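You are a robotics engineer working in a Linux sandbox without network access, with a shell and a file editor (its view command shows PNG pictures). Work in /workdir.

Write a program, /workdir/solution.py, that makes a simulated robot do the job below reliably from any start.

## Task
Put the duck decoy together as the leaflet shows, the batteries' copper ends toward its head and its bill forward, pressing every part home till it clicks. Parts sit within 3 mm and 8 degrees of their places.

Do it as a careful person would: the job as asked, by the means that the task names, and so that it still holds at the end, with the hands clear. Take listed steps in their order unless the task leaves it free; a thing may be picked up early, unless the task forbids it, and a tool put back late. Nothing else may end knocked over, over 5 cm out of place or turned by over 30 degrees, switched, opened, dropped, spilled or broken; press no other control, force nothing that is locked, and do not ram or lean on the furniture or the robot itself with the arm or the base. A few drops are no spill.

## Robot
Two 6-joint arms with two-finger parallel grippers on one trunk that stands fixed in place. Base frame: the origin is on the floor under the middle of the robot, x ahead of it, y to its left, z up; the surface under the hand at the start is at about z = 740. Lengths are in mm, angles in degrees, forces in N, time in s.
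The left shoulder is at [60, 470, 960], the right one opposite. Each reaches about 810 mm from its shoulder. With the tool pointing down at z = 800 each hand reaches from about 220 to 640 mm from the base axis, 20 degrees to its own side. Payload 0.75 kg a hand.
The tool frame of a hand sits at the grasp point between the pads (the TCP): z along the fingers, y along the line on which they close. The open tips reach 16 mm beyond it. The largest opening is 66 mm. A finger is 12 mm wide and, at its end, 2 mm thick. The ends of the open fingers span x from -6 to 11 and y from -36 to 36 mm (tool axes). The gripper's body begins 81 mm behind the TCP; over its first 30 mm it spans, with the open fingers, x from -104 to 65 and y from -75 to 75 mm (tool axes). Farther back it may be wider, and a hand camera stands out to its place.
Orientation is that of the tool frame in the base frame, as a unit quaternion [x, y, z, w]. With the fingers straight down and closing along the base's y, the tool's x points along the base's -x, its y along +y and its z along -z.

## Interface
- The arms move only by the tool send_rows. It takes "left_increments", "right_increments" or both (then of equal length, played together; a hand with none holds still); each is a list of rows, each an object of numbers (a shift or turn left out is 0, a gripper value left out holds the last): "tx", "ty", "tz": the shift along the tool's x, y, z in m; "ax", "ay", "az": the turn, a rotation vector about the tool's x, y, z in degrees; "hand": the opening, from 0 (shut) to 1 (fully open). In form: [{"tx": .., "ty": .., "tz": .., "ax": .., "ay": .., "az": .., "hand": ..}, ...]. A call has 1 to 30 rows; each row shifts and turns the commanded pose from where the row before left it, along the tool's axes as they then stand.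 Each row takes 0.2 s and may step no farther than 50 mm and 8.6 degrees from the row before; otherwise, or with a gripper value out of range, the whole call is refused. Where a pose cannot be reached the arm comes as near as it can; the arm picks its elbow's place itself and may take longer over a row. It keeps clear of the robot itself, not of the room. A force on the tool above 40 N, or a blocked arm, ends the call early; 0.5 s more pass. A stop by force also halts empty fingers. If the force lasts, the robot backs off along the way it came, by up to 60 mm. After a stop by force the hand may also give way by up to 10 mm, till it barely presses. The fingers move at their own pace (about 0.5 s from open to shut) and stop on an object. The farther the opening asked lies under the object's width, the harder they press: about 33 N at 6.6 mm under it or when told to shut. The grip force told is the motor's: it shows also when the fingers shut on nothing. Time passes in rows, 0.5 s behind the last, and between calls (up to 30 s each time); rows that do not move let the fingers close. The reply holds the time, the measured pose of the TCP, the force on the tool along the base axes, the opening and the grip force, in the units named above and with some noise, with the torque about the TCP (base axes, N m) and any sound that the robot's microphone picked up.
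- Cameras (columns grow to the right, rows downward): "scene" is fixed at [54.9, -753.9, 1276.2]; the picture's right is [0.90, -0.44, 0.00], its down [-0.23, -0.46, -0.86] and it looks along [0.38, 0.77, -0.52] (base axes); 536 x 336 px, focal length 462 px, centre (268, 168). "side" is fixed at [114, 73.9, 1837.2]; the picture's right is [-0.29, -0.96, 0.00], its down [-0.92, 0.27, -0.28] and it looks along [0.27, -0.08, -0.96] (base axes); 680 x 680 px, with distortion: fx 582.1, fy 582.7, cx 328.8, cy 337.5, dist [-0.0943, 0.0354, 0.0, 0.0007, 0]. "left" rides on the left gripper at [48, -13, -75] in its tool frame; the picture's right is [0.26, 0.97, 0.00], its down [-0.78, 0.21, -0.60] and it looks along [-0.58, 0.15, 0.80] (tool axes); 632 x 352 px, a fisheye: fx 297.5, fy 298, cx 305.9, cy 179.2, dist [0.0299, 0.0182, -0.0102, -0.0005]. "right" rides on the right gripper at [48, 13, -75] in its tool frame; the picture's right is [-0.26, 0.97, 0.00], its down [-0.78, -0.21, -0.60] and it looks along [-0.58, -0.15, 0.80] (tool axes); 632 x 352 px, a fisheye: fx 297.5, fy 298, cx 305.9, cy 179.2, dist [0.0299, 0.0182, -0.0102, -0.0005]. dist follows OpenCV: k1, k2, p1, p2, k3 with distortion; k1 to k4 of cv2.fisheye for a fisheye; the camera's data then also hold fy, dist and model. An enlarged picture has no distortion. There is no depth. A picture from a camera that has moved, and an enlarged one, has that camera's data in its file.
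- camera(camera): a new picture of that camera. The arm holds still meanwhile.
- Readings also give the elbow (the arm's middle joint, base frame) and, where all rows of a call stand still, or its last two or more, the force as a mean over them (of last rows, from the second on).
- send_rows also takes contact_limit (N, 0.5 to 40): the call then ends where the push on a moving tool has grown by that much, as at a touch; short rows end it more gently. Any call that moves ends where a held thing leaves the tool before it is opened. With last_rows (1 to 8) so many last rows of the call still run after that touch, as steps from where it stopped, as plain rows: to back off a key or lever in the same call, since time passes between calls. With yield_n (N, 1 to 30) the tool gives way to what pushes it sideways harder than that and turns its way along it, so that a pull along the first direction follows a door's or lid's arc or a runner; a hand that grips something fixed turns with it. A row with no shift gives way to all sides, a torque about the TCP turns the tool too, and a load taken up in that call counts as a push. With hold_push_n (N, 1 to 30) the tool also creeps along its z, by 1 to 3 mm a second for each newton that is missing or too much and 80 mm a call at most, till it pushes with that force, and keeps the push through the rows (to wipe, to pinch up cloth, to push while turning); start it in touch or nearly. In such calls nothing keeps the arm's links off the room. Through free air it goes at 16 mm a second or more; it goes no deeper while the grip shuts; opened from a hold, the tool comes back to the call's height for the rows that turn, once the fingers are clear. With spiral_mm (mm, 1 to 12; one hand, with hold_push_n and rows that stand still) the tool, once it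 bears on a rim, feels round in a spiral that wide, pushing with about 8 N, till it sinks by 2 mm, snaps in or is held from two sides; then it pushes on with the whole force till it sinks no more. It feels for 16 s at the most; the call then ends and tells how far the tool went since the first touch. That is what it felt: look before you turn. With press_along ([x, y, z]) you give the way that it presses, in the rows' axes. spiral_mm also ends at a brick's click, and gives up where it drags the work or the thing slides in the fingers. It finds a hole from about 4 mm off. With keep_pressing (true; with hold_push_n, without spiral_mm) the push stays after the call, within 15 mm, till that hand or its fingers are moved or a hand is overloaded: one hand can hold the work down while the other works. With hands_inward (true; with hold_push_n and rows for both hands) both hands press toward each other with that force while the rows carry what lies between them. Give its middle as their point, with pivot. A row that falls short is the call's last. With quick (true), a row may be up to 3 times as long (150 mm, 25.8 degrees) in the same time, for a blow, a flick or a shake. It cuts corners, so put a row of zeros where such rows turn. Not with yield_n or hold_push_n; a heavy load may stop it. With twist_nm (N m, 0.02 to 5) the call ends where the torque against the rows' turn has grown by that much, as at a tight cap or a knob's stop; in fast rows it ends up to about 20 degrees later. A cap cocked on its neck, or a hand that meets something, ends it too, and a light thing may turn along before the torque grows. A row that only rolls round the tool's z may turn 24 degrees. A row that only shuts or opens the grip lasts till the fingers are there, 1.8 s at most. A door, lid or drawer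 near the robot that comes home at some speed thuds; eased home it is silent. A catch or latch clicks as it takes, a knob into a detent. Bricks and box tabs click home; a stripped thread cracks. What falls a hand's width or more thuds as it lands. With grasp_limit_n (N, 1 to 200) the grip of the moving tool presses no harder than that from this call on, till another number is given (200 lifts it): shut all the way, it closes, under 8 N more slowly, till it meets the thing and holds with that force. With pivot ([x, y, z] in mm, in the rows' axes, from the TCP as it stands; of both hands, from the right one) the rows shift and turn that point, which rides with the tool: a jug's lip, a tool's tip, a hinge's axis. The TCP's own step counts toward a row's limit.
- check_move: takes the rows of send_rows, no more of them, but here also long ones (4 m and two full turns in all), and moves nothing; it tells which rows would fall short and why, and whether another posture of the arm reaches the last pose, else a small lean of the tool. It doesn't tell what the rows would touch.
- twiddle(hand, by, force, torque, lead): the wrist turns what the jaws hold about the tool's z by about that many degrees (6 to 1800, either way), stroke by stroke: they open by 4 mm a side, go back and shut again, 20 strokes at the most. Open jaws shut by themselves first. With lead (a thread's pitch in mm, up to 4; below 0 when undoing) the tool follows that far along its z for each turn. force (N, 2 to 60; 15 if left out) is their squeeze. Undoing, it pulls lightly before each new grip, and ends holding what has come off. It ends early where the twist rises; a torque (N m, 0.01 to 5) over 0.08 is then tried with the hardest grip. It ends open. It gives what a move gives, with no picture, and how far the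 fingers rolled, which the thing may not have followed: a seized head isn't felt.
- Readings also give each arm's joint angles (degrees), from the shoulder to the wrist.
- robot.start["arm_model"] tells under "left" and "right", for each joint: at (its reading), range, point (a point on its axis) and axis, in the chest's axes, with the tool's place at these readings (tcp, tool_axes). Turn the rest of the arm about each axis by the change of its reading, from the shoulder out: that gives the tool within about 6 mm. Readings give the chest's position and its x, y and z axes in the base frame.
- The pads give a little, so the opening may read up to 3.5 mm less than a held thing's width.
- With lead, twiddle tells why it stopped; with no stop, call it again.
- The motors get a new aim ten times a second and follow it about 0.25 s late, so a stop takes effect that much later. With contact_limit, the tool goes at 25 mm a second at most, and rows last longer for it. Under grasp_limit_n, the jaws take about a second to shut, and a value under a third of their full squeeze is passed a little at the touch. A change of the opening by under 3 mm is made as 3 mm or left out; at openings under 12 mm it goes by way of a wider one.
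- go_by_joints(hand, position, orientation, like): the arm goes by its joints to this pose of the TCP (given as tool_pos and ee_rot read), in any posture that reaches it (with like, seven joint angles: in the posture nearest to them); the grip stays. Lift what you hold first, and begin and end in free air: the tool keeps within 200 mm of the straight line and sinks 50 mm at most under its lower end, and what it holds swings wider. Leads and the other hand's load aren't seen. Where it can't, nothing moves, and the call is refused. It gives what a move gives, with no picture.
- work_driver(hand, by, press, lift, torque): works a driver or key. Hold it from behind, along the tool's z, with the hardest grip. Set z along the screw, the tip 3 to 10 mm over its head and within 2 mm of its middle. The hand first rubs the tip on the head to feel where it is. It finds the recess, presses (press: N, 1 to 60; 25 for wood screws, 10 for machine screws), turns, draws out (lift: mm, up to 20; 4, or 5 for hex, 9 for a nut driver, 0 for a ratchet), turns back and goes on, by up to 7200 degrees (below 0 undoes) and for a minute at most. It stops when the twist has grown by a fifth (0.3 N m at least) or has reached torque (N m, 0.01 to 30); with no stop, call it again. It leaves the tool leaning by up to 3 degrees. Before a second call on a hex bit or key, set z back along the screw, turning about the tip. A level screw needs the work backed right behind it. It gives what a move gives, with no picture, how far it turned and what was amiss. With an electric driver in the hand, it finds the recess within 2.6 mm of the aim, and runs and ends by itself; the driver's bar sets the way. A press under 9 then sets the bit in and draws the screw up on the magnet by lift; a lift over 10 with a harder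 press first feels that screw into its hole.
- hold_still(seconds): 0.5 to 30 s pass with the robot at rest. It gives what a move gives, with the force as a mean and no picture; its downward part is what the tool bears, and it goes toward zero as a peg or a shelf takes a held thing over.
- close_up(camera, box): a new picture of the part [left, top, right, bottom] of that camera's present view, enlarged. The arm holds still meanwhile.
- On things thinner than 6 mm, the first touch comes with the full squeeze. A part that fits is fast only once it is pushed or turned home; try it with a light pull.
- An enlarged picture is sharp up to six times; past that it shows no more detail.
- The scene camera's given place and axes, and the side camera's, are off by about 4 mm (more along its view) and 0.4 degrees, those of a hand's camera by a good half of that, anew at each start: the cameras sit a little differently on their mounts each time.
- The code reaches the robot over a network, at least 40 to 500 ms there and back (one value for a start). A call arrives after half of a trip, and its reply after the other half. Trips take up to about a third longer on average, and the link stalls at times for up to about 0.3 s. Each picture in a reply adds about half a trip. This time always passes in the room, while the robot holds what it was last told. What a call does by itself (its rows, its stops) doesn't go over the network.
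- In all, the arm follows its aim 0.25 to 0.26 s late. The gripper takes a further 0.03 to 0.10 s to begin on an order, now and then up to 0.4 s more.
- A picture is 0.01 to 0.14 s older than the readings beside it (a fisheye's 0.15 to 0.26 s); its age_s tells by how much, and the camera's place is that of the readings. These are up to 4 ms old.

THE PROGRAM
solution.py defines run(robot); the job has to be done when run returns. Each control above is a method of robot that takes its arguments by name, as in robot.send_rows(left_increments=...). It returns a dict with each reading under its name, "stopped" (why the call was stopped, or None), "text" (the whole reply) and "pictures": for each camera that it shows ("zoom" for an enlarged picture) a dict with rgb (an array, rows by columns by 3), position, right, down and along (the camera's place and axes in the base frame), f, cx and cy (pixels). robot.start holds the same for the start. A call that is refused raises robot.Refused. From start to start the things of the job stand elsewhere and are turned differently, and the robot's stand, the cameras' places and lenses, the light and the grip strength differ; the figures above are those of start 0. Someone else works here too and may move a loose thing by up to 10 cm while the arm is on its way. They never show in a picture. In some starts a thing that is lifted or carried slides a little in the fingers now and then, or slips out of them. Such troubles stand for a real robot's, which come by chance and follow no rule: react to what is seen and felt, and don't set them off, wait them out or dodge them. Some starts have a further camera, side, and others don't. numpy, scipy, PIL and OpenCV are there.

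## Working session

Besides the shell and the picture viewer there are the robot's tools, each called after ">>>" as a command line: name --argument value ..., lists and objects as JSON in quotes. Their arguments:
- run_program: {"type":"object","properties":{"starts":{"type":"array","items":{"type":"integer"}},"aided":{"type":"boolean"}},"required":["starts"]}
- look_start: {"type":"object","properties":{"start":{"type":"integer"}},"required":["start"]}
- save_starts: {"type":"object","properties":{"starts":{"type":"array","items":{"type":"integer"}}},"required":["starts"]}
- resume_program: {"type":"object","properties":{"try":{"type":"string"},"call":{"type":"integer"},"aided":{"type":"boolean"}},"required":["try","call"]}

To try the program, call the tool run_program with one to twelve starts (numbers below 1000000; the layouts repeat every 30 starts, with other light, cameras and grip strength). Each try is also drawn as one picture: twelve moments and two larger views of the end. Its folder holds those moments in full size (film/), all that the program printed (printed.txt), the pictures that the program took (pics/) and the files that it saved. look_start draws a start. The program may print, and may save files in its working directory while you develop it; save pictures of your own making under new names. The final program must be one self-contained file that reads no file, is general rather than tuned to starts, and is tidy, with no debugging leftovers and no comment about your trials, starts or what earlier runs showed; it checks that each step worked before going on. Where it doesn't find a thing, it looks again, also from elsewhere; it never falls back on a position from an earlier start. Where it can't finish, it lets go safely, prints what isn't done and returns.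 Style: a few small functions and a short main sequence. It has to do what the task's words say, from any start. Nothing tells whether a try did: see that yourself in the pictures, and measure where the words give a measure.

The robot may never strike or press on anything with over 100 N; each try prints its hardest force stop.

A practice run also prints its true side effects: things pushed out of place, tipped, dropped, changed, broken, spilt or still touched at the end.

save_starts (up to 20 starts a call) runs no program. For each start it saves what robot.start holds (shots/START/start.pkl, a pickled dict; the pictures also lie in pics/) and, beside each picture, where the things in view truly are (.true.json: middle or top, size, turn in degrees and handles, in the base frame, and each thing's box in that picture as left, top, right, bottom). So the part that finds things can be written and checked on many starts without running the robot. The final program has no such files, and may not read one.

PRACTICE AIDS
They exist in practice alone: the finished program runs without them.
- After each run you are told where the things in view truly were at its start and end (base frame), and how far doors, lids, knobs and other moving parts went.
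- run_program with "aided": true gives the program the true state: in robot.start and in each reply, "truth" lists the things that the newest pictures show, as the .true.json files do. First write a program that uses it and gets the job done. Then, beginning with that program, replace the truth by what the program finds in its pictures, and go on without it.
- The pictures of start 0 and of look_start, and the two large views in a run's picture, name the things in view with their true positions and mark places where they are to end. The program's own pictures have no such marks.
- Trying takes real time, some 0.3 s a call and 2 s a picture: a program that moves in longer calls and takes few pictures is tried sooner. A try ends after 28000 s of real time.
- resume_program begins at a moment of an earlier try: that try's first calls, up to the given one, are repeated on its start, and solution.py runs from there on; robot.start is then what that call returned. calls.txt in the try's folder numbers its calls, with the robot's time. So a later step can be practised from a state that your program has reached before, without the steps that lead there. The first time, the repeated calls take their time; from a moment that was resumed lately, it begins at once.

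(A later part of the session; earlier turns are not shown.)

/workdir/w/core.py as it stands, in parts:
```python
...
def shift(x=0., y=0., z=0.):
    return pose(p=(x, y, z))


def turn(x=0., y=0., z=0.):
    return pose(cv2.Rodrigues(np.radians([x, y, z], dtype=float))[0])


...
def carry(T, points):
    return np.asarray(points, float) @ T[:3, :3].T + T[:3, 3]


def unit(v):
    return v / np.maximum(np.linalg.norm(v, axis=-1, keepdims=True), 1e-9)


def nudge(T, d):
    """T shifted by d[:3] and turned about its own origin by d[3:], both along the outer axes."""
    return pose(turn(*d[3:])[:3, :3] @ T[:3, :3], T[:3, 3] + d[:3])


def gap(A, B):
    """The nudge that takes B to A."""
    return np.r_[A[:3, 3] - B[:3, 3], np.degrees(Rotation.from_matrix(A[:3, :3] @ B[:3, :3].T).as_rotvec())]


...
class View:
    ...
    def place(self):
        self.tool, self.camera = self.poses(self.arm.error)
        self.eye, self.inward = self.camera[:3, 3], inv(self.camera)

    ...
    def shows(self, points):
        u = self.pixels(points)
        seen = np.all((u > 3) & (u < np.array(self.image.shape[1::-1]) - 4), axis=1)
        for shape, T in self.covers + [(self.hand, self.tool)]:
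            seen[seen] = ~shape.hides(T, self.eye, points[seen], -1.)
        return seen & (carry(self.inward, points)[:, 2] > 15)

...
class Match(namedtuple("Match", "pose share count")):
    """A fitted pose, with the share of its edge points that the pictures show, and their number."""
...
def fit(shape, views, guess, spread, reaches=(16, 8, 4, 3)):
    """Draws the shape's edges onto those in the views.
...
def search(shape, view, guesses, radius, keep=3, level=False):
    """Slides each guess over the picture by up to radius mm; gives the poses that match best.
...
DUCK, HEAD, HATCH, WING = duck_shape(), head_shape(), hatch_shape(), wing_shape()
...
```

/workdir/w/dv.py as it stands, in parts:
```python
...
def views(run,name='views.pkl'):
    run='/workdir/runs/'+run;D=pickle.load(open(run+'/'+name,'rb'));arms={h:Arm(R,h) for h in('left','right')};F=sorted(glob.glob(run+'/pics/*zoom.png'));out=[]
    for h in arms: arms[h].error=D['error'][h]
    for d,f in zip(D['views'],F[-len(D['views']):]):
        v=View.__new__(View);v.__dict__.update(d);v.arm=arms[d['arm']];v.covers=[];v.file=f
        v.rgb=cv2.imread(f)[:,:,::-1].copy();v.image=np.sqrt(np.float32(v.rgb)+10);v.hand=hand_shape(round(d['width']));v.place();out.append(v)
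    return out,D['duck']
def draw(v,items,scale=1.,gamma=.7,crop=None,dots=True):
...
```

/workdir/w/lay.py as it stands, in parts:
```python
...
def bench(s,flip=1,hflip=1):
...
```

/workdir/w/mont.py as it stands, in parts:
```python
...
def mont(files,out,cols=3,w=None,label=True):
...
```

```bash
cd /workdir/src; cat h_find.py i_handle.py dev.py x2.py x3.py; cat ../w/dv.py ../w/lay.py ../w/why.py ../w/mont.py
```

```text
# ---------------------------------------------------------------- finding the parts

ON_TABLE = [8, 8, 2, 4, 4, 10]  # how far off a guess at a lying part may be


def blobs(bench, view, part):
    """The points over the table where the view shows most of the part's colour."""
    x, y = np.mgrid[-190:370:4, -460:460:4]
    grid = carry(bench.duck, np.c_[x.ravel(), y.ravel(), np.full(x.size, TABLE + 14)])
    seen = view.shows(grid).reshape(x.shape)
    colour = cv2.remap(view.image, np.float32(view.pixels(grid)).reshape(*x.shape, 2), None, cv2.INTER_LINEAR)
    strength = np.maximum((colour - np.median(colour[seen], axis=0)) @ part.tint, 0) * seen
    strength = cv2.GaussianBlur(strength ** 2, (0, 0), min(part.shape.radius, 80) / 14)
    peaks = np.flatnonzero((strength == cv2.dilate(strength, np.ones((11, 11)))) & (strength > .5))
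    return grid[peaks[np.argsort(-strength.ravel()[peaks])[:3]]]


def recognise(bench, part, views, point, radius):
    """The best match for the part lying within radius of a point; the first view leads."""
    guesses = [shift(*point[:2], bench.table) @ turn(z=yaw) @ rest for rest in part.rests for yaw in range(0, 360, 10)]
    return best_fit(part.shape, views, search(part.shape, views[0], guesses, radius, 8, level=True), ON_TABLE)


def inspect(bench, part, view, point):
    """Looks at what may be the part from near by, till it is plain how it lies; tells whether it is the part."""
    views, radius, toward = [view], part.shape.radius, np.zeros(3)
    match = recognise(bench, part, views, point, 10 + radius / 2)
    print('  blob', part.name, point - bench.duck[:3, 3], '%.2f' % match.share, match.count)  #dev
    if match.share < .45:
        return False
    for _ in range(4):
        if part.shape is RECEIVER:  # only its label tells which way round it is
            toward = match.pose[:3, 2]
            plain = len(views) > 1 and any(unit(v.eye - match.pose[:3, 3]) @ toward > .25 for v in views[:-1])
        else:
            plain = len(views) > 1 or match.share > .85
        if plain:
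            break
        point = carry(match.pose, part.shape.middle)
        views.insert(0, bench.view_of(point, radius + 40, (170 + radius, 230 + radius), [part], toward))
        match = recognise(bench, part, views, point, 15)
        print('    near', gap(match.pose, bench.duck) if match.count else None, '%.2f' % match.share, match.count)  #dev
        if match.share < .6:
            return False
    part.place, part.views = Place(match.pose), views
    return True


def find_leaflet(bench, views):
    guesses = [bench.duck @ shift(185, y, TABLE) @ turn(z=yaw) for y in (-70, 0, 70) for yaw in range(-12, 13, 3)]
    found = [T for view in views for T in search(LEAFLET, view, guesses, 70, 2, level=True)]
    match = best_fit(LEAFLET, views, found, [10, 10, 1, .5, 2, 4])
    print('  leaflet', gap(match.pose, bench.duck), '%.2f' % match.share, match.count)  #dev
    if match.share > .6:
        bench.leaflet = match.pose


def survey(bench, parts, near=()):
    """Looks over the bench, from new angles each time round, till these parts are found."""
    around = [carry(bench.duck, (x, y, TABLE)) for x, y in ((-30, 250), (140, 310), (140, -310), (-30, -250))]
    for part in parts:
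        part.place = None
    for targets in [[point] for point in near] + [around] * 3:
        views = [bench.view_of(target, 260, (350, 440)) for target in targets]
        if bench.leaflet is None:
            find_leaflet(bench, views)
        for part, view in product(sorted(parts, key=lambda p: -p.shape.radius), views):
            if part.place is None:
                view.covers = bench.things()
                any(inspect(bench, part, view, point) for point in blobs(bench, view, part))
        if all(part.place for part in parts):
            return
    raise Trouble("not in sight: " + ", ".join(part.name for part in parts if part.place is None))


# ---------------------------------------------------------------- taking and fitting the parts

def look_again(bench, arm, part, radius=25):
    """The part's pose from where the hand is now, or None if it is not about where it was."""
    T, shape = part.place.pose, part.shape
    view = arm.look(carry(T, shape.middle), shape.radius + radius, bench.things(part))
    guesses = [nudge(T, [0, 0, 0, 0, 0, yaw]) for yaw in (-12, -6, 0, 6, 12)]
    match = best_fit(shape, [view], [T] + search(shape, view, guesses, radius, 2, level=True), [4, 4, 2, 3, 3, 6])
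    print('  look', part.name, gap(match.pose, T), '%.2f' % match.share, match.count)  #dev
    if match.share > .6:
        if part.views and np.all(apart(match.pose, T) < [6, 10]):
            both = fit(shape, [view] + part.views, match.pose, [4, 4, 4, 6, 6, 6], (6, 4, 3))
            print('     both', gap(both.pose, T), '%.2f' % both.share, both.count)  #dev
            match = both if both.share > .75 else match
        return match.pose


def look_in_hand(bench, arm):
    """Finds how the part sits in the fingers; gives the view."""
    part, grip = arm.held
    view = arm.look(arm.tool[:3, 3], 75, bench.things())
    match = fit(part.shape, [view], arm.tool @ grip, [2, 2, 2, 4, 4, 4])
    if match.share < .8:
        guesses = [arm.tool @ turn(y=angle) @ grip for angle in range(-40, 41, 8)]
        match = best_fit(part.shape, [view], [match.pose] + search(part.shape, view, guesses, 12), [4, 4, 4, 6, 6, 6])
    print('  in hand', gap(inv(arm.tool) @ match.pose, grip), '%.2f' % match.share, match.count)  #dev
    if match.share > .55:
        arm.held = part, inv(arm.tool) @ match.pose
    return view


def take(bench, part, arm, grasp, place):
    """Closes the hand on the part; tells whether the part was where the plan had it."""
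    part.place, T = place, place.pose @ grasp.tool
    play = max([PLAY] + [p for p in (12, 16) if bench.clearance(arm, arm.joints(T), grasp.width + p, part) > 2])
    bench.use(arm).grip(grasp.width + play)
    bench.travel(arm, arm.joints(T @ shift(z=-BACK)))
    seen = look_again(bench, arm, part)
    if seen is None:
        survey(bench, [part], [place.pose[:3, 3]])
        return False
    part.place, T = place._replace(pose=seen), seen @ grasp.tool
    if np.any(apart(seen, place.pose) > [8, 12]) or arm.spare(T) < 0:
        part.views = []
        return False
    arm.straight(T @ shift(z=-18))
    arm.settle(T @ shift(z=-18), 1.5)
    arm.straight(T, 9)
    arm.settle(T, 1.2)
    print('  at grasp', gap(arm.tool, T))  #dev
    arm.grip(0)
    print('  width', arm.width, grasp.width, gap(arm.tool, T))  #dev
    arm.held, part.firm, part.views = (part, inv(arm.tool) @ seen), grasp.firm, []
    if not -6 < arm.width - grasp.width < 5:
        raise Trouble(f"the fingers did not close on the {part.name}")
    return True


def lift(arm):
    """Takes the held part out of its place."""
    part = arm.held[0]
    if part.place:
        place, part.place = part.place, None
        arm.straight(shift(*place.out * place.clear) @ arm.tool if place.clear else arm.tool @ shift(z=-BACK))


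def let_go(arm, place):
    part, grip = arm.held
    part.place, arm.held = place._replace(pose=arm.tool @ grip), None
    arm.grip(arm.width + PLAY + 1)
    arm.straight(arm.tool @ shift(z=-BACK))


def press(arm, place, clicks):
    """Pushes harder and harder into the seat till it clicks; tells whether it did."""
    rest, start = arm.aim, arm.tool[:3, 3]
    for force in range(5, 36, 5):
        if arm.clicks > clicks or (start - arm.tool[:3, 3]) @ place.out > 7:
            break
        arm.lean(rest, place.pose[:3, 3], -force * place.out)
        print('    press', force, 'moved', arm.tool[:3, 3] - start, 'F', arm.force, arm.width, arm.clicks - clicks)  #dev
    arm.send(arm.rows([rest], 8) + [{}])
    return arm.clicks > clicks


def put(bench, part, arm, place, last):
    """Puts the held part at the place, and presses it home if that is its seat."""
    out = place.out if place.mouth else UP

    def tool(height):
        return shift(*out * height) @ place.pose @ inv(arm.held[1])

    def height():
        return gap(arm.tool @ arm.held[1], place.pose)[:3] @ out

    turning = bool(part.place and part.place.mouth) and apart(part.place.pose, place.pose)[0] < 8
    arc = arm.line(tool(max(height(), 1))) if turning else None
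    turning = arc is not None and min(bench.clearance(arm, q) for q in arc) > 0
    if turning:
        arm.move(arc, 15)
    else:
        lift(arm)
        bench.travel(arm, arm.joints(tool(place.clear) if place.mouth else tool(0) @ shift(z=-BACK)))
    view, clicks = look_in_hand(bench, arm), arm.clicks
    if place.mouth:
        view.covers = bench.things()[2:] + [(part.shape, arm.tool @ arm.held[1])]
        duck = fit(DUCK, [view], bench.duck, [1, 1, .5, .2, .2, .3], (10, 5, 3))
        print('  duck', gap(duck.pose, bench.duck), '%.2f' % duck.share, duck.count)  #dev
        if duck.share > .6:
            place = place._replace(pose=duck.pose @ inv(bench.duck) @ place.pose)
    if arm.spare(tool(0)) < 0 or bench.clearance(arm, arm.joints(tool(0))) < -1:
        print('  cannot put', arm.spare(tool(0)), bench.clearance(arm, arm.joints(tool(0))))  #dev
        return
    above = 2 if turning else place.mouth + 4
    arm.straight(tool(above))
    arm.settle(tool(above), .7 if place.mouth and not turning else 1.2)
    print('  above', gap(arm.tool, tool(above)), 'F', arm.force)  #dev
    part.place = place
    for depth in [place.mouth - 5, place.mouth / 3] * (above > 4) + [0]:
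        arm.move([arm.joints(tool(depth))], 4)
        print('  in %.0f' % depth, gap(arm.tool, tool(depth)), 'F', arm.force, arm.width, arm.clicks - clicks)  #dev
        if height() > depth + 3.5 and arm.clicks == clicks:
            raise Trouble(f"the {part.name} caught on its way in")
    if last and not press(arm, place, clicks):
        raise Trouble(f"the {part.name} did not click")
    part.home = last
    let_go(arm, place)


def recover(bench, part):
    """Gets the hands free after a step that went wrong."""
    for arm in bench.arms:
        if arm.held and arm.width < 5:
            arm.held, near = None, arm.tool[:3, 3]
            arm.grip(20)
            arm.straight(arm.tool @ shift(z=-BACK))
            survey(bench, [part], [np.r_[near[:2], bench.table]])
        elif arm.held:
            lift(arm)


def install(bench, part):
    for _ in range(12):
        try:
            steps = plan(bench, part)
            print(part.name, '%.0f' % bench.cost, [(a.name, g.width, gap(p.pose, bench.duck).round().tolist()) for a, g, p in steps])  #dev
            if not any(arm.held for arm in bench.arms):
                if not take(bench, part, *steps.pop(0)):
                    continue
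            put(bench, part, steps[0][0], steps[0][2], len(steps) == 1)
        except Trouble as trouble:
            print(trouble)
            recover(bench, part)
        if part.home:
            look_again(bench, next(arm for arm in bench.arms if arm.q[0] > -25), part)  #dev
            return
    raise Trouble(f"the {part.name} is not fitted")


# ---------------------------------------------------------------- development only
import pickle, time
np.set_printoptions(precision=1, suppress=True, linewidth=220)
class Spy:
    def __init__(s, robot):
        s.robot, s.start, s.Refused, s.log, s.n, s.t0, s.last = robot, robot.start, robot.Refused, [], 0, time.time(), robot.start
        s.truth = robot.start.get('truth')
        if 'right' not in s.start.get('pictures', {}) or 'left' not in s.start['pictures']:
            s.start = dict(s.start, pictures={h: s.camera(camera=h)['pictures'][h] for h in ('left', 'right')})
    def __getattr__(s, name):
        def call(**k):
            r = getattr(s.robot, name)(**k); s.n += 1
            d = {a: b for a, b in r.items() if a not in ('pictures',)}
            d['call'], d['args'], d['n'] = name, k, s.n
            s.log.append(d)
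            if 'time_s' in r: s.last = r
            if r.get('truth'): s.truth = r['truth']
            return r
        return call
    def save(s):
        pickle.dump(s.log, open('log.pkl', 'wb')); print('calls', s.n, 'real %.0f s' % (time.time() - s.t0), 'robot', s.last['time_s'])
VIEWS = []
_look = Arm.look
def look(self, point, radius, covers=()):
    v = _look(self, point, radius, covers); v.n = self.robot.n; v.width = self.width; v.tag = TAG[0]; VIEWS.append(v); return v
Arm.look = look
TAG = ['']
def dump_views(bench, name='views.pkl'):
    pickle.dump(dict(duck=bench.duck, error={a.name: a.error for a in bench.arms},
        views=[dict(n=v.n, arm=v.arm.name, read=v.read, mount=v.mount, f=v.f, centre=v.centre, width=v.width, tag=v.tag) for v in VIEWS]), open(name, 'wb'))
def save_state(b, name):
    pickle.dump(dict(duck=b.duck, leaflet=b.leaflet, arms=[dict(error=a.error, aim=a.aim, way=a.way, adrift=a.adrift, held=a.held and (b.parts.index(a.held[0]), a.held[1])) for a in b.arms], n=b.robot.n,
        parts=[dict(place=p.place and tuple(p.place), home=p.home, firm=p.firm) for p in b.parts]), open(name + '.pkl', 'wb'))
    print('STATE', name, 'call', b.robot.n, 'time', b.robot.last['time_s'], 'real %.0f' % (time.time() - b.robot.t0))
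def load_state(b, name):
    D = pickle.load(open(name, 'rb')); b.duck, b.leaflet = D['duck'], D.get('leaflet'); b.robot.n += D['n']
    for p, d in zip(b.parts, D['parts']):
        if 'place' in d: p.__dict__.update(d); p.place = p.place and Place(*p.place)
    for a, d in zip(b.arms, D['arms']):
        a.adrift = False; a.__dict__.update(d); a.held = a.held and (b.parts[a.held[0]], a.held[1])
def start(robot):
    b = Bench(Spy(robot)); b.parts = [battery(40), battery(-11.8), receiver(), hatch(), head(), wing(1), wing(-1)]; return b
def show(b):
    for p in b.parts: print(' ', p.name, p.place and gap(p.place.pose, b.duck))
def said(r):
    t = r['text']; return ' | '.join(l for l in t.split('\n') if not l.startswith(('left', 'right', 'chest', 'time_s', 'truth')))[:400]
def tell(robot, name):
    return [(t['centre'], t['yaw'], t['tilt']) for t in robot.truth or [] if name in t['name']]
def run(robot):
    b = start(robot)
    try:
        load_state(b, '/workdir/runs/013_start0/s0.pkl')
        survey(b, b.parts); show(b)
        W = sorted([p.place for p in b.parts[5:]], key=lambda p: -p.pose[1, 3]); b.parts[5].place, b.parts[6].place = W
        b.parts[5].views = []; b.parts[6].views = []
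        for k, p in enumerate(b.parts):
            save_state(b, 's%d' % k); install(b, p)
    finally:
        b.robot.save(); dump_views(b)
def run(robot):
    b = start(robot)
    try:
        b.find_duck()
        for arm in b.arms: b.learn_arm(arm)
        print('duck', gap(b.duck, np.eye(4)), np.abs(b.misfit).max(), b.arms[0].error, b.arms[1].error)
        save_state(b, 'cal')
        TAG[0] = 'wide'
        for x, y in ((-30, 250), (140, 310), (140, -310), (-30, -250)):
            b.view_of(carry(b.duck, (x, y, TABLE)), 260, (350, 440))
    finally:
        b.robot.save(); dump_views(b)
from core import *
import pickle,glob,json
np.set_printoptions(precision=2,suppress=True,linewidth=220)
START=pickle.load(open('/workdir/shots/0/start.pkl','rb'))
class R: start=START
def views(run,name='views.pkl'):
    run='/workdir/runs/'+run;D=pickle.load(open(run+'/'+name,'rb'));arms={h:Arm(R,h) for h in('left','right')};F=sorted(glob.glob(run+'/pics/*zoom.png'));out=[]
    for h in arms: arms[h].error=D['error'][h]
    for d,f in zip(D['views'],F[-len(D['views']):]):
        v=View.__new__(View);v.__dict__.update(d);v.arm=arms[d['arm']];v.covers=[];v.file=f
        v.rgb=cv2.imread(f)[:,:,::-1].copy();v.image=np.sqrt(np.float32(v.rgb)+10);v.hand=hand_shape(round(d['width']));v.place();out.append(v)
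    return out,D['duck']
def draw(v,items,scale=1.,gamma=.7,crop=None,dots=True):
    im=cv2.resize((255*(v.rgb[:,:,::-1]/255)**gamma).astype(np.uint8),None,fx=scale,fy=scale,interpolation=cv2.INTER_CUBIC)
    for shape,T in items:
        X,n,tint=shape.edges(v,T)
        if not len(X): continue
        u=v.pixels(carry(T,X));at,s=v.crossings(u,n,tint,4);ok=(s*np.exp(-.5*(at/.9)**2)).max(1)>.15
        for p,o in zip(u,ok): cv2.circle(im,tuple(((p+.5)*scale*16-8).astype(int).tolist()),16,(0,255,0) if o else (255,0,255),-1,cv2.LINE_AA,4)
    if crop is not None: x0,y0,x1,y1=(np.array(crop)*scale).astype(int);im=im[y0:y1,x0:x1]
    return im
from dv import *
import time,sys
def truth(s):
    seen={}
    for g in sorted(glob.glob(f'/workdir/shots/{s}/**/*.true.json',recursive=True)):
        J=json.load(open(g));J=J if isinstance(J,list) else J.get('things',J)
        for t in J:
            c=t.get('centre') or t.get('middle');seen[(t['name'],tuple(c))]=dict(t,c=np.array(c,float))
    return list(seen.values())
def bench(s,flip=1,hflip=1):
    b=Bench(R);Tr=truth(s);get=lambda k:[t for t in Tr if k in t['name']]
    W=sorted(get('decoy wing'),key=lambda t:-t['c'][1]);b.duck=shift(W[0]['c'][0]+106,W[0]['c'][1]-245,866)
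    b.parts=[battery(40),battery(-11.8),receiver(),hatch(),head(),wing(1),wing(-1)]
    P=[shift(*t['c'])@turn(z=t['yaw']) for t in get('decoy battery')]
    t=get('receiver')[0];P.append(shift(*t['c'])@turn(z=t['yaw'])@turn(y=90*flip))
    t=get('hatch')[0];P.append(shift(*t['c'][:2],747)@turn(z=t['yaw']))
    t=get('duck head')[0];P.append(shift(*t['c'])@turn(z=t['yaw'])@turn(x=t['tilt']*hflip)@shift(*-HEAD.middle));P[-1][2,3]+=max(0,740-carry(P[-1],HEAD.points)[:,2].min())
    P+=[shift(*W[0]['c'])@shift(y=-110),shift(*W[1]['c'])@shift(y=110)@turn(z=180)]
    for p,T in zip(b.parts,P): p.place=Place(T)
    t=(get('duck decoy leaflet')+[dict(c=b.duck[:3,3]+[290,20,0],yaw=-88)])[0];b.leaflet=shift(*t['c'][:2],740)@turn(z=t['yaw']+90)@shift(x=-96.5)
    return b
def kind(b,p): return 'seat' if p.clear and not p.toll else 'hole' if p.clear else 'table'
if __name__=='__main__':
  for s in map(int,sys.argv[1:]):
    b=bench(s%30,*[(1,1),(-1,-1)][s//30]);out=[]
    for p in b.parts:
        t=time.time()
        try: st=plan(b,p);o='%s %.0f '%(p.name[:4],b.cost)+''.join(a.name[0].upper()+kind(b,pl)[0] for a,g,pl in st[1::2])
        except Trouble as e: o=p.name[:4]+' NONE'
        out.append('%-22s'%(o+' %.0fs'%(time.time()-t)));p.place=in_base(b,p.seat)
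    print(s,''.join(out),flush=True)
from lay import *
def why(b,p,pl,top=7):
    rows=[]
    for arm in b.arms:
        for S in p.twins:
            for g in p.grasps:
                T=pl.pose@S@g.tool;sp=[arm.spare(X) for X in (T,T@shift(z=-BACK),shift(*pl.out*pl.clear)@T)]
                h=carry(T,hand_shape(g.width+PLAY).points)[:,2].min()-b.table
                rows.append((min(min(sp)-2,(h-.8)*3),arm,S,g,sp,h,T))
    rows.sort(key=lambda r:-r[0])
    for r in rows[:top]:
        m,arm,S,g,sp,h,T=r;print('  ',arm.name,'spare',np.array(sp),'h %.1f'%h,'q',arm.joints(T).round(),'tz',T[:3,2],'room %.1f'%room_cost(b,p,arm,g,pl,S),'c %.1f'%b.clearance(arm,arm.joints(T),g.width+PLAY,p))
if __name__=='__main__':
  for a in sys.argv[1:]:
    s,k=map(int,a.split(','));b=bench(s)
    for p in b.parts[:k]: p.place=in_base(b,p.seat)
    p=b.parts[k];print(s,p.name,'pick');why(b,p,p.place)
import sys,cv2,numpy as np
def mont(files,out,cols=3,w=None,label=True):
    ims=[cv2.imread(f) if isinstance(f,str) else f for f in files]
    if w: ims=[cv2.resize(i,(w,int(i.shape[0]*w/i.shape[1])),interpolation=cv2.INTER_AREA if w<i.shape[1] else cv2.INTER_CUBIC) for i in ims]
    H=max(i.shape[0] for i in ims);W=max(i.shape[1] for i in ims)
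    rows=(len(ims)+cols-1)//cols
    o=np.zeros((rows*H,cols*W,3),np.uint8)
    for k,i in enumerate(ims):
        y,x=k//cols*H,k%cols*W
        o[y:y+i.shape[0],x:x+i.shape[1]]=i
        if label and isinstance(files[k],str):
            cv2.putText(o,files[k].split('/')[-1][:-4],(x+4,y+14),0,0.5,(0,255,255),1)
    cv2.imwrite(out,o)
if __name__=='__main__':
    mont(sys.argv[4:],sys.argv[1],int(sys.argv[2]),int(sys.argv[3]) or None)
```

```bash
cd /workdir/runs; ls; for s in 1 2 3 4 7 8 9 15 21 24 28 29; do echo == $s; cat 019_start$s/printed.txt | grep -v '^  File\|^    ' | cut -c1-200 | tr '\n' ';' | sed 's/  sight//g'; echo; done
```

```text
003_start4
004_start4
005_start4
006_start2
006_start4
006_start7
007_start7
008_start4
009_start4
010_start12
010_start2
010_start4
010_start7
011_start0
012_start0
013_start0
014_start0
015_start0
016_start0
017_start0
018_start0
019_start1
019_start15
019_start2
019_start21
019_start24
019_start28
019_start29
019_start3
019_start4
019_start7
019_start8
019_start9
== 1
 right 0.88 565; right 0.91 558; right 0.92 610; right 0.89 635; right 0.87 554; right 0.79 511; right 0.86 504; left 0.90 553; left 0.94 640; left 0.95 609; left 0.86 612; left 0.92 628; left 0.85 557; left 0.87 532;duck [371.8 144.2 866.4   0.    0.   -0.1] 1.70182964969267 [ 0.8  0.1 -0.4 -2.3  0.5 -1.5 -3.  -0.8  1.5  0.1 -0.1 -0. ] [ 0.9  0.1 -0.1 -2.2 -0.  -0.8  2.6 -0.9 -0.6  0.   0.1  0. ];STATE cal call 52 time 162.9 real 126;calls 61 real 138 s robot 179.7;
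== 2
 right 0.30 521; right 0.34 563; right 0.36 582; right 0.61 639; right 0.64 648; right 0.00 0; right 0.00 0;calls 23 real 48 s robot 56.6;Traceback (most recent call last):;<run_path>.Trouble: the right hand's camera does not make out the duck;
== 3
 right 0.90 529; right 0.89 497; right 0.81 515; right 0.91 552; right 0.96 622; right 0.92 603; right 0.89 570; left 0.89 500; left 0.85 530; left 0.91 604; left 0.87 528; left 0.87 532; left 0.83 554; left 0.84 502;duck [ 422.7 -106.9  866.3    0.     0.     0.1] 10.251190305925206 [ 0.7 -0.  -0.1 -2.2  0.4  0.6 -2.4 -1.  -2.3 -0.  -0.2  0. ] [ 0.2  0.  -0.7  0.1  0.3  1.3 -0.7 -3.2 -0.9 -0.1 -0.1  0. ];STATE cal call 42 time 115.4 real 91;calls 51 real 103 s robot 133.1;
== 4
 right 0.91 544; right 0.86 589; right 0.88 614; right 0.93 648; right 0.88 629; right 0.80 541; right 0.89 558; left 0.87 515; left 0.91 565; left 0.88 628; left 0.85 477; left 0.83 506; left 0.89 582; left 0.90 485;duck [421.6 -58.5 865.3   0.    0.   -0.6] 2.558812098955059 [-0.7 -0.1 -0.2  0.7  2.   3.3  2.1  1.  -1.2  0.4 -0.1  0. ] [ 0.2 -0.   0.2  0.9 -0.9 -0.9 -0.4 -1.2  2.  -0.1  0.1  0. ];STATE cal call 44 time 131.3 real 102;calls 54 real 118 s robot 155.8;
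== 7
 right 0.87 528; right 0.91 490; right 0.95 537; right 0.91 614; right 0.88 604; right 0.83 563; right 0.84 547; left 0.89 547; left 0.88 521; left 0.91 569; left 0.95 619; left 0.83 553; left 0.85 602; left 0.87 486;duck [366.8  -4.6 865.3   0.    0.    0.3] 1.857157836921541 [ 0.9  0.3 -0.1 -1.9  1.1 -0.7  2.2  0.7  0.7  0.2  0.2 -0. ] [ 1.   0.   0.1 -2.5  1.1  1.6 -1.2 -2.1  0.1 -0.2 -0.2  0. ];STATE cal call 41 time 115.3 real 99;calls 50 real 113 s robot 133.7;
== 8
 right 0.92 534; right 0.88 513; right 0.92 542; right 0.85 626; right 0.93 628; right 0.84 582; right 0.83 563; left 0.89 510; left 0.91 548; left 0.91 642; left 0.84 494; left 0.88 527; left 0.90 579; left 0.87 514;duck [417.7 -54.1 865.2   0.    0.   -0. ] 2.635072555001157 [ 0.5  0.3 -0.4 -0.9  1.5  2.6  1.3 -0.3  2.3 -0.  -0.2  0. ] [ 1.6  0.3  0.3 -4.4  0.5  0.2  3.9 -1.7 -0.   0.1 -0.1  0. ];STATE cal call 44 time 127.6 real 100;calls 54 real 117 s robot 151.5;
== 9
 right 0.46 556; right 0.64 526; right 0.88 552; right 0.65 529; right 0.63 563; right 0.57 564; right 0.83 570; left 0.86 537; left 0.55 528; left 0.70 591; left 0.95 574; left 0.86 633; left 0.86 614; left 0.87 639;duck [415.9  95.2 863.4   0.    0.    0.2] 60.736181572223984 [ 1.5 -0.1  0.2 -0.8 -2.2 -1.5 -8.6 -2.   9.  -0.9 -0.6  0. ] [ 0.5  0.2  0.  -0.9  1.4  4.  -3.2 -0.3  3.   0.5  0.1 -0. ];STATE cal call 42 time 115.9 real 87;calls 51 real 101 s robot 136.0;
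== 15
 right 0.48 527; right 0.86 502; right 0.58 566; right 0.95 666; right 0.92 592; right 0.90 587; right 0.93 624; left 0.88 512; left 0.88 536; left 0.88 558; left 0.90 572; left 0.94 481; left 0.89 540; left 0.89 439;duck [ 415.1 -157.1  866.1    0.     0.    -0.5] 20.47917100337902 [ 0.4  0.3 -0.5 -2.   3.5 -1.3 -1.3  0.3  2.3 -0.1 -0.2 -0. ] [ 0.  -0.   0.3  0.9  0.4 -0.2 -2.   1.4 -1.2  0.   0.2 -0. ];STATE cal call 42 time 136.9 real 101;calls 51 real 115 s robot 156.5;
== 21
 right 0.35 484; right 0.29 543; right 0.34 533; right 0.32 481; right 0.34 569; right 0.41 529; right 0.37 535;calls 29 real 66 s robot 77.0;Traceback (most recent call last):;<run_path>.Trouble: the right hand's camera does not make out the duck;
== 24
 right 0.30 475; right 0.31 560; right 0.41 552; right 0.35 578; right 0.44 625; right 0.37 592; right 0.33 518;calls 23 real 51 s robot 58.9;Traceback (most recent call last):;<run_path>.Trouble: the right hand's camera does not make out the duck;
== 28
 right 0.88 530; right 0.91 573; right 0.90 531; right 0.92 598; right 0.90 593; right 0.92 515; right 0.88 588; left 0.85 537; left 0.86 525; left 0.90 538; left 0.91 659; left 0.87 623; left 0.93 567; left 0.92 534;duck [424.4 197.  865.6   0.    0.    0.1] 4.832423600750815 [ 0.3  0.1 -0.1 -0.3 -1.3  0.6  0.2  0.2  1.1 -0.1  0.2  0. ] [-0.1 -0.   0.2 -0.4 -0.8  0.   2.1  3.3  0.7 -0.2  0.1 -0. ];STATE cal call 46 time 141.7 real 108;calls 56 real 122 s robot 164.4;
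== 29
 right 0.63 563; right 0.89 549; right 0.86 576; right 0.96 598; right 0.90 589; right 0.85 536; right 0.87 576; left 0.86 503; left 0.71 514; left 0.90 595; left 0.94 660; left 0.88 498; left 0.82 522; left 0.92 479;duck [370.6  43.6 864.4   0.    0.   -0.5] 9.009655051891682 [-1.8  0.2 -0.7  2.8  3.9 -0.6 -0.3 -0.5  1.1  0.2  0.  -0. ] [ 0.7  0.1  0.2 -1.  -0.5  4.3 -0.9 -2.  -0.8 -0.  -0.1  0. ];STATE cal call 38 time 98.1 real 89;calls 47 real 101 s robot 114.0;
```

```bash
cd /workdir/w; cat > c1.py <<'E'
from lay import *
from mont import mont
ims=[]
for s in (2,21,24,9,15,3):
    V,duck=views(f'019_start{s}');b=bench(s)
    print(s,gap(duck,b.duck))
    v=V[0];v.arm.error=np.zeros(12);v.place()
    for y in (-100,):
        guesses = [shift(x, y + dy, 866) @ turn(z=yaw) for x, dy, yaw in product((380, 500), (-120, 0, 120), range(-15, 16, 5))]
        t=time.time();S=search(DUCK, v, guesses, 110);M=[fit(DUCK,[v],T,[20,20,20,5,5,5]) for T in S]
        for m in M: print('   ',gap(m.pose,b.duck),m.share,m.count)
        m=max(M,key=lambda m:m.score)
    ims.append(draw(v,[(DUCK,m.pose)]))
mont(ims,'a.png',3,600)
E
python3 c1.py
```

```text
2 [ 18.07 -35.14 -14.47   0.     0.    -1.3 ]
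    [ 15.15 -11.3   -3.09   5.15   1.27  -0.53] 0.8211678832116789 274
    [ -4.91 -33.52  33.8    1.41  -1.38  -2.46] 0.5526315789473685 304
    [30.55 -9.8  -2.55  5.15 -1.47 -6.31] 0.4330708661417323 254
21 [92.96 -6.79  5.89  0.    0.    2.44]
    [ -12.82 -114.05   21.04    1.57   -1.91   -0.64] 0.484 250
    [-18.02 -94.81  -4.34   1.06  -1.17   0.52] 0.5075187969924813 266
    [  -5.83 -112.19  -19.5     7.96    2.26   -2.89] 0.33992094861660077 253
24 [27.94 -5.47 -0.11  0.    0.    6.72]
    [26.82 -3.67  9.58  7.97  6.49  0.74] 0.5676691729323309 266
    [ -5.91 -26.65  45.59   2.55  -4.1   -5.61] 0.5235109717868338 319
    [31.39 -1.35  9.51  6.34 -2.8  -8.12] 0.5230769230769231 260
9 [-6.06  0.15 -2.58  0.    0.    0.17]
    [-20.9  -28.71  20.13   2.85  -0.57  -2.49] 0.6012461059190031 321
    [-20.45 -25.67  21.64  -2.64   0.37  -3.5 ] 0.627906976744186 301
    [  8.86 -24.85  11.18   5.13  10.97   1.96] 0.45161290322580644 279
15 [-6.88 -2.1   0.08  0.    0.   -0.51]
    [ 9.35 15.21 10.87  3.27 -1.57 -3.33] 0.94 300
    [12.8  11.41 16.46  6.43  6.65  0.18] 0.7615894039735099 302
    [ 9.22 15.22 10.89  3.22 -1.84 -3.41] 0.9536423841059603 302
3 [ 0.66 -1.92  0.3   0.    0.    0.1 ]
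    [-3.57 12.31  7.63  2.52 -0.42  0.04] 0.9387755102040817 294
    [  4.19  31.93 -17.88  -8.3   -2.88  -2.06] 0.5907335907335908 259
    [-3.55 19.79 -2.39 -8.38  0.23  6.08] 0.4777777777777778 270
```

View /workdir/w/a.png

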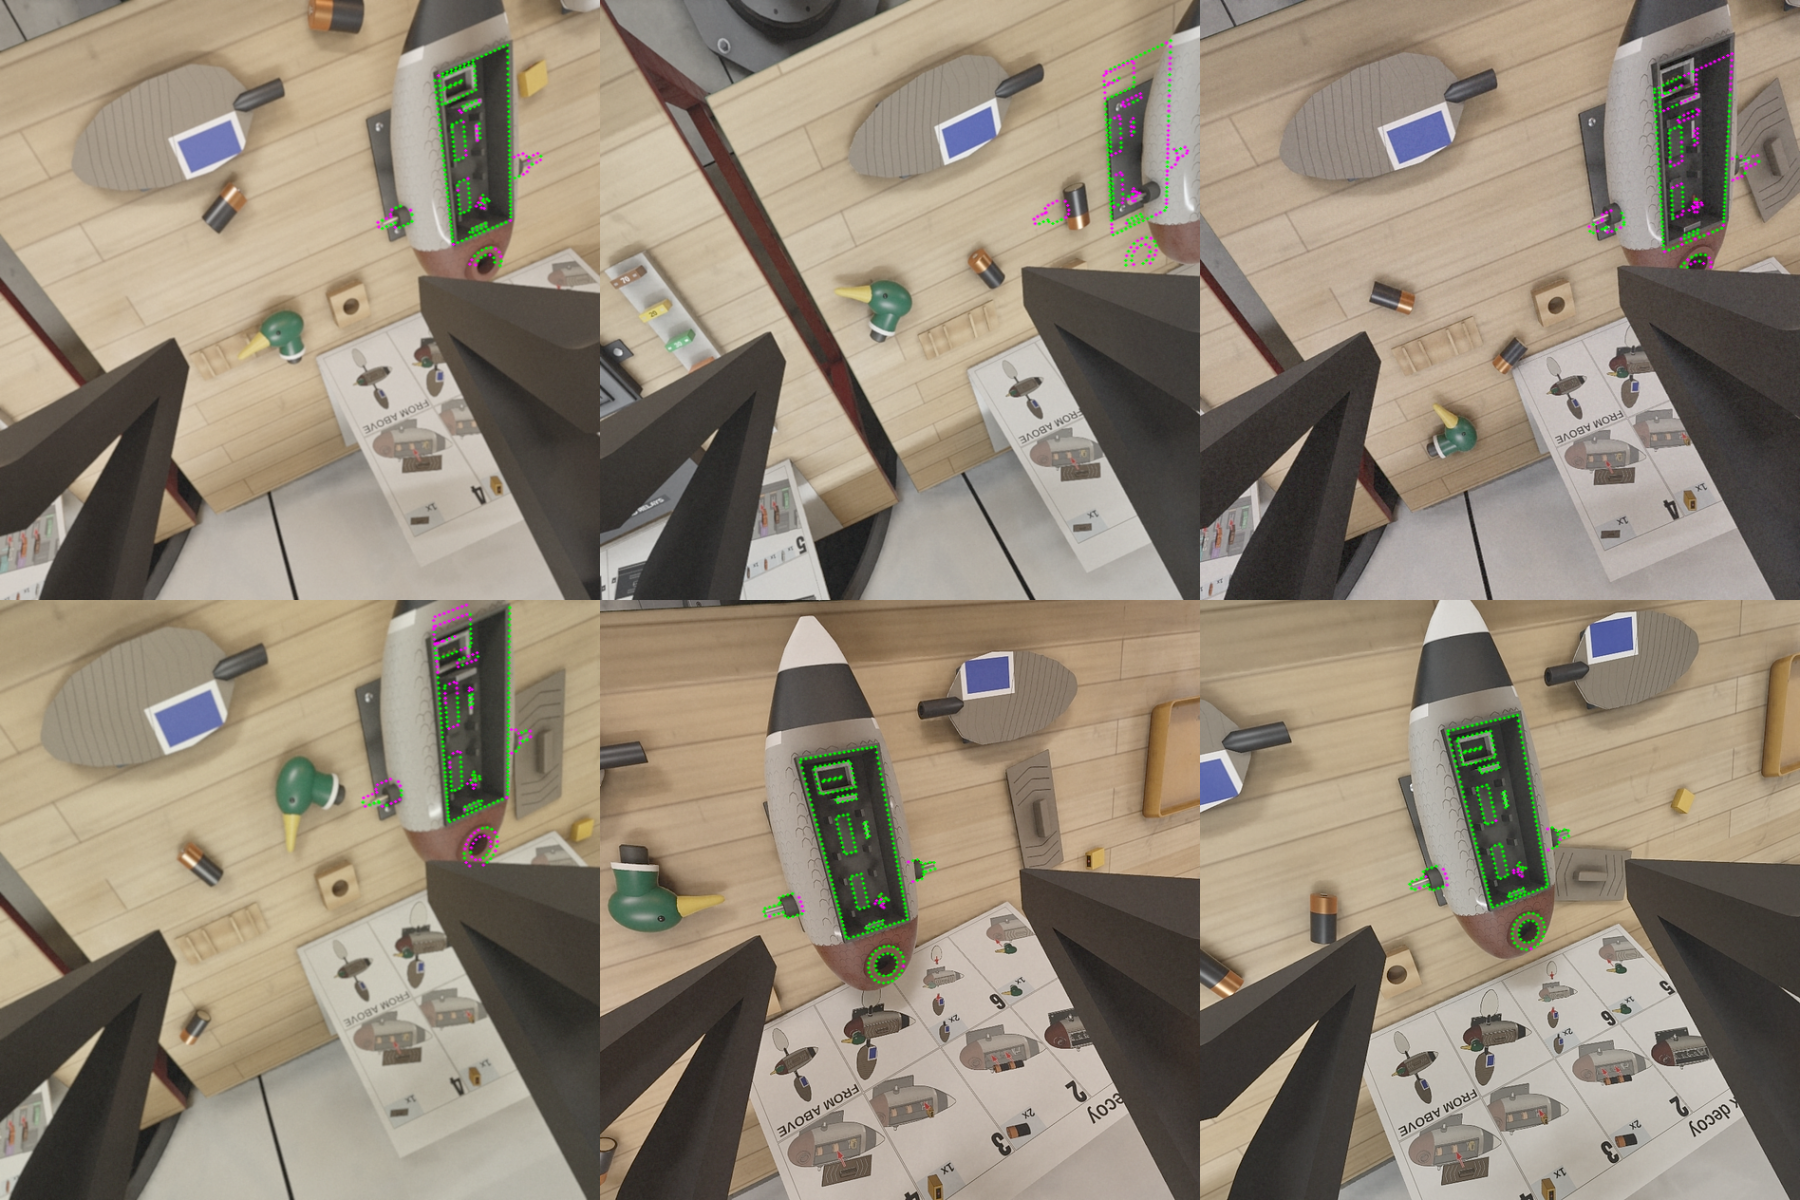

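```bash
cd /workdir/w; export OMP_NUM_THREADS=1 OPENBLAS_NUM_THREADS=1; cat > c2.py <<'E'
from lay import *
for s in map(int,sys.argv[1:]):
    V,duck=views(f'019_start{s}');b=bench(s);out=[]
    V[0].arm.error=np.zeros(12);v=V[0];v.place()
    t=time.time()
    guesses=[shift(x,y,866)@turn(z=yaw) for x,y,yaw in product((380,450,520),range(-200,301,60),range(-9,10,3))]
    guesses=[T for T in guesses if v.shows(carry(T,[(0,0,0)]))[0]]
    S=search(DUCK,v,guesses,70,8) if guesses else [];t1=time.time()-t
    M=[fit(DUCK,[v],T,[20,20,20,5,5,5]) for T in S]
    print(s,'first',len(guesses),'%.1f %.1f'%(t1,time.time()-t),' '.join('%.2f/%d'%(m.share,m.count) for m in M))
    for v in V[1:]:
        if v.tag=='wide': continue
        v.arm.error=np.zeros(12);v.place();t=time.time()
        axis=b.duck[:3,3]-v.eye
        guesses=[nudge(b.duck,np.r_[axis*k,unit(axis)*a]) for a in range(-9,10,3) for k in (-.06,0,.06)]
        S=search(DUCK,v,guesses,np.linalg.norm(axis)/6,4)
        M=[fit(DUCK,[v],T,[10,10,10,4,4,4]) for T in S];m=max(M,key=lambda m:m.score,default=Match(None,0,0))
        out.append('%.2f(%d)'%(m.share,sum(x.share>.75 for x in M)))
    print('   ',' '.join(out),'%.1fs'%(time.time()-t),flush=True)
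E
python3 c2.py 2 21 24 9 15 3 > l1.txt & python3 c2.py 1 4 7 8 28 29 > l2.txt; wait; cat l1.txt l2.txt
```

```text
2 first 147 0.7 0.9 0.91/269 0.82/274 0.82/274 0.91/269 0.82/274 0.91/269 0.91/269 0.91/269
    0.89(3) 0.90(4) 0.81(3) 0.90(4) 0.86(4) 0.90(4) 0.79(2) 0.4s
21 first 147 0.6 0.7 0.44/234 0.35/244 0.46/229 0.43/238 0.49/176 0.50/181 0.46/210 0.40/224
    0.00(0) 0.92(4) 0.82(4) 0.86(2) 0.86(2) 0.85(4) 0.75(4) 0.82(3) 0.84(3) 0.3s
24 first 147 0.6 0.8 0.91/278 0.91/278 0.82/288 0.91/278 0.91/278 0.91/278 0.91/278 0.83/288
    0.81(2) 0.93(4) 0.91(4) 0.87(1) 0.88(4) 0.87(3) 0.84(4) 0.4s
9 first 147 0.6 0.8 0.82/310 0.90/299 0.91/298 0.67/320 0.73/318 0.81/310 0.90/299 0.82/311
    0.90(4) 0.90(3) 0.93(3) 0.95(4) 0.93(4) 0.89(2) 0.84(3) 0.86(3) 0.89(3) 0.92(4) 0.95(4) 0.86(4) 0.86(4) 0.88(4) 0.4s
15 first 182 0.7 0.9 0.95/302 0.95/302 0.95/302 0.82/307 0.95/302 0.51/137 0.95/302 0.52/133
    0.90(4) 0.87(4) 0.88(3) 0.95(4) 0.92(3) 0.90(2) 0.93(4) 0.87(3) 0.88(4) 0.88(3) 0.90(3) 0.93(2) 0.89(3) 0.87(3) 0.5s
3 first 189 0.9 1.1 0.83/299 0.82/299 0.94/294 0.94/294 0.94/294 0.94/294 0.94/294 0.94/294
    0.90(4) 0.89(4) 0.82(3) 0.94(4) 0.97(3) 0.92(3) 0.87(4) 0.90(4) 0.89(4) 0.91(3) 0.86(3) 0.87(3) 0.83(4) 0.84(4) 0.5s
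1 first 147 0.7 0.9 0.95/218 0.95/218 0.95/217 0.79/223 0.95/217 0.79/225 0.79/223 0.58/225
    0.97(3) 0.91(4) 0.88(3) 0.91(4) 0.91(4) 0.89(4) 0.87(4) 0.79(3) 0.86(4) 0.90(4) 0.94(3) 0.95(4) 0.86(3) 0.92(3) 0.85(3) 0.87(4) 0.4s
4 first 182 0.6 0.8 0.80/271 0.81/271 0.80/271 0.93/263 0.93/263 0.81/271 0.80/271 0.93/263
    0.91(3) 0.86(4) 0.88(4) 0.93(4) 0.88(4) 0.80(3) 0.90(3) 0.87(3) 0.91(4) 0.88(3) 0.85(3) 0.83(4) 0.89(4) 0.92(4) 0.4s
7 first 147 0.7 0.8 0.93/327 0.93/327 0.93/327 0.93/327 0.93/327 0.93/327 0.94/327 0.93/327
    0.87(4) 0.91(4) 0.95(4) 0.92(3) 0.88(4) 0.83(2) 0.84(4) 0.89(3) 0.89(4) 0.91(4) 0.95(3) 0.83(2) 0.85(4) 0.87(3) 0.5s
8 first 147 0.8 1.0 0.97/299 0.97/299 0.97/299 0.97/299 0.97/299 0.97/299 0.97/299 0.97/299
    0.92(4) 0.88(3) 0.92(4) 0.86(4) 0.93(4) 0.84(3) 0.84(4) 0.89(4) 0.91(3) 0.91(3) 0.84(2) 0.88(4) 0.90(4) 0.87(3) 0.5s
28 first 147 0.8 1.0 0.78/221 0.61/219 0.68/219 0.62/221 0.79/221 0.79/221 0.79/221 0.54/230
    0.92(3) 0.94(4) 0.88(4) 0.91(4) 0.90(4) 0.92(4) 0.90(4) 0.92(3) 0.88(4) 0.85(4) 0.86(2) 0.90(4) 0.91(4) 0.87(3) 0.93(4) 0.92(3) 0.5s
29 first 161 0.8 1.0 0.86/233 0.86/233 0.85/233 0.95/222 0.52/108 0.95/222 0.48/104 0.51/107
    0.89(3) 0.89(3) 0.86(4) 0.96(4) 0.89(1) 0.85(2) 0.87(2) 0.86(3) 0.88(3) 0.90(4) 0.94(3) 0.88(3) 0.81(2) 0.92(3) 0.5s
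```

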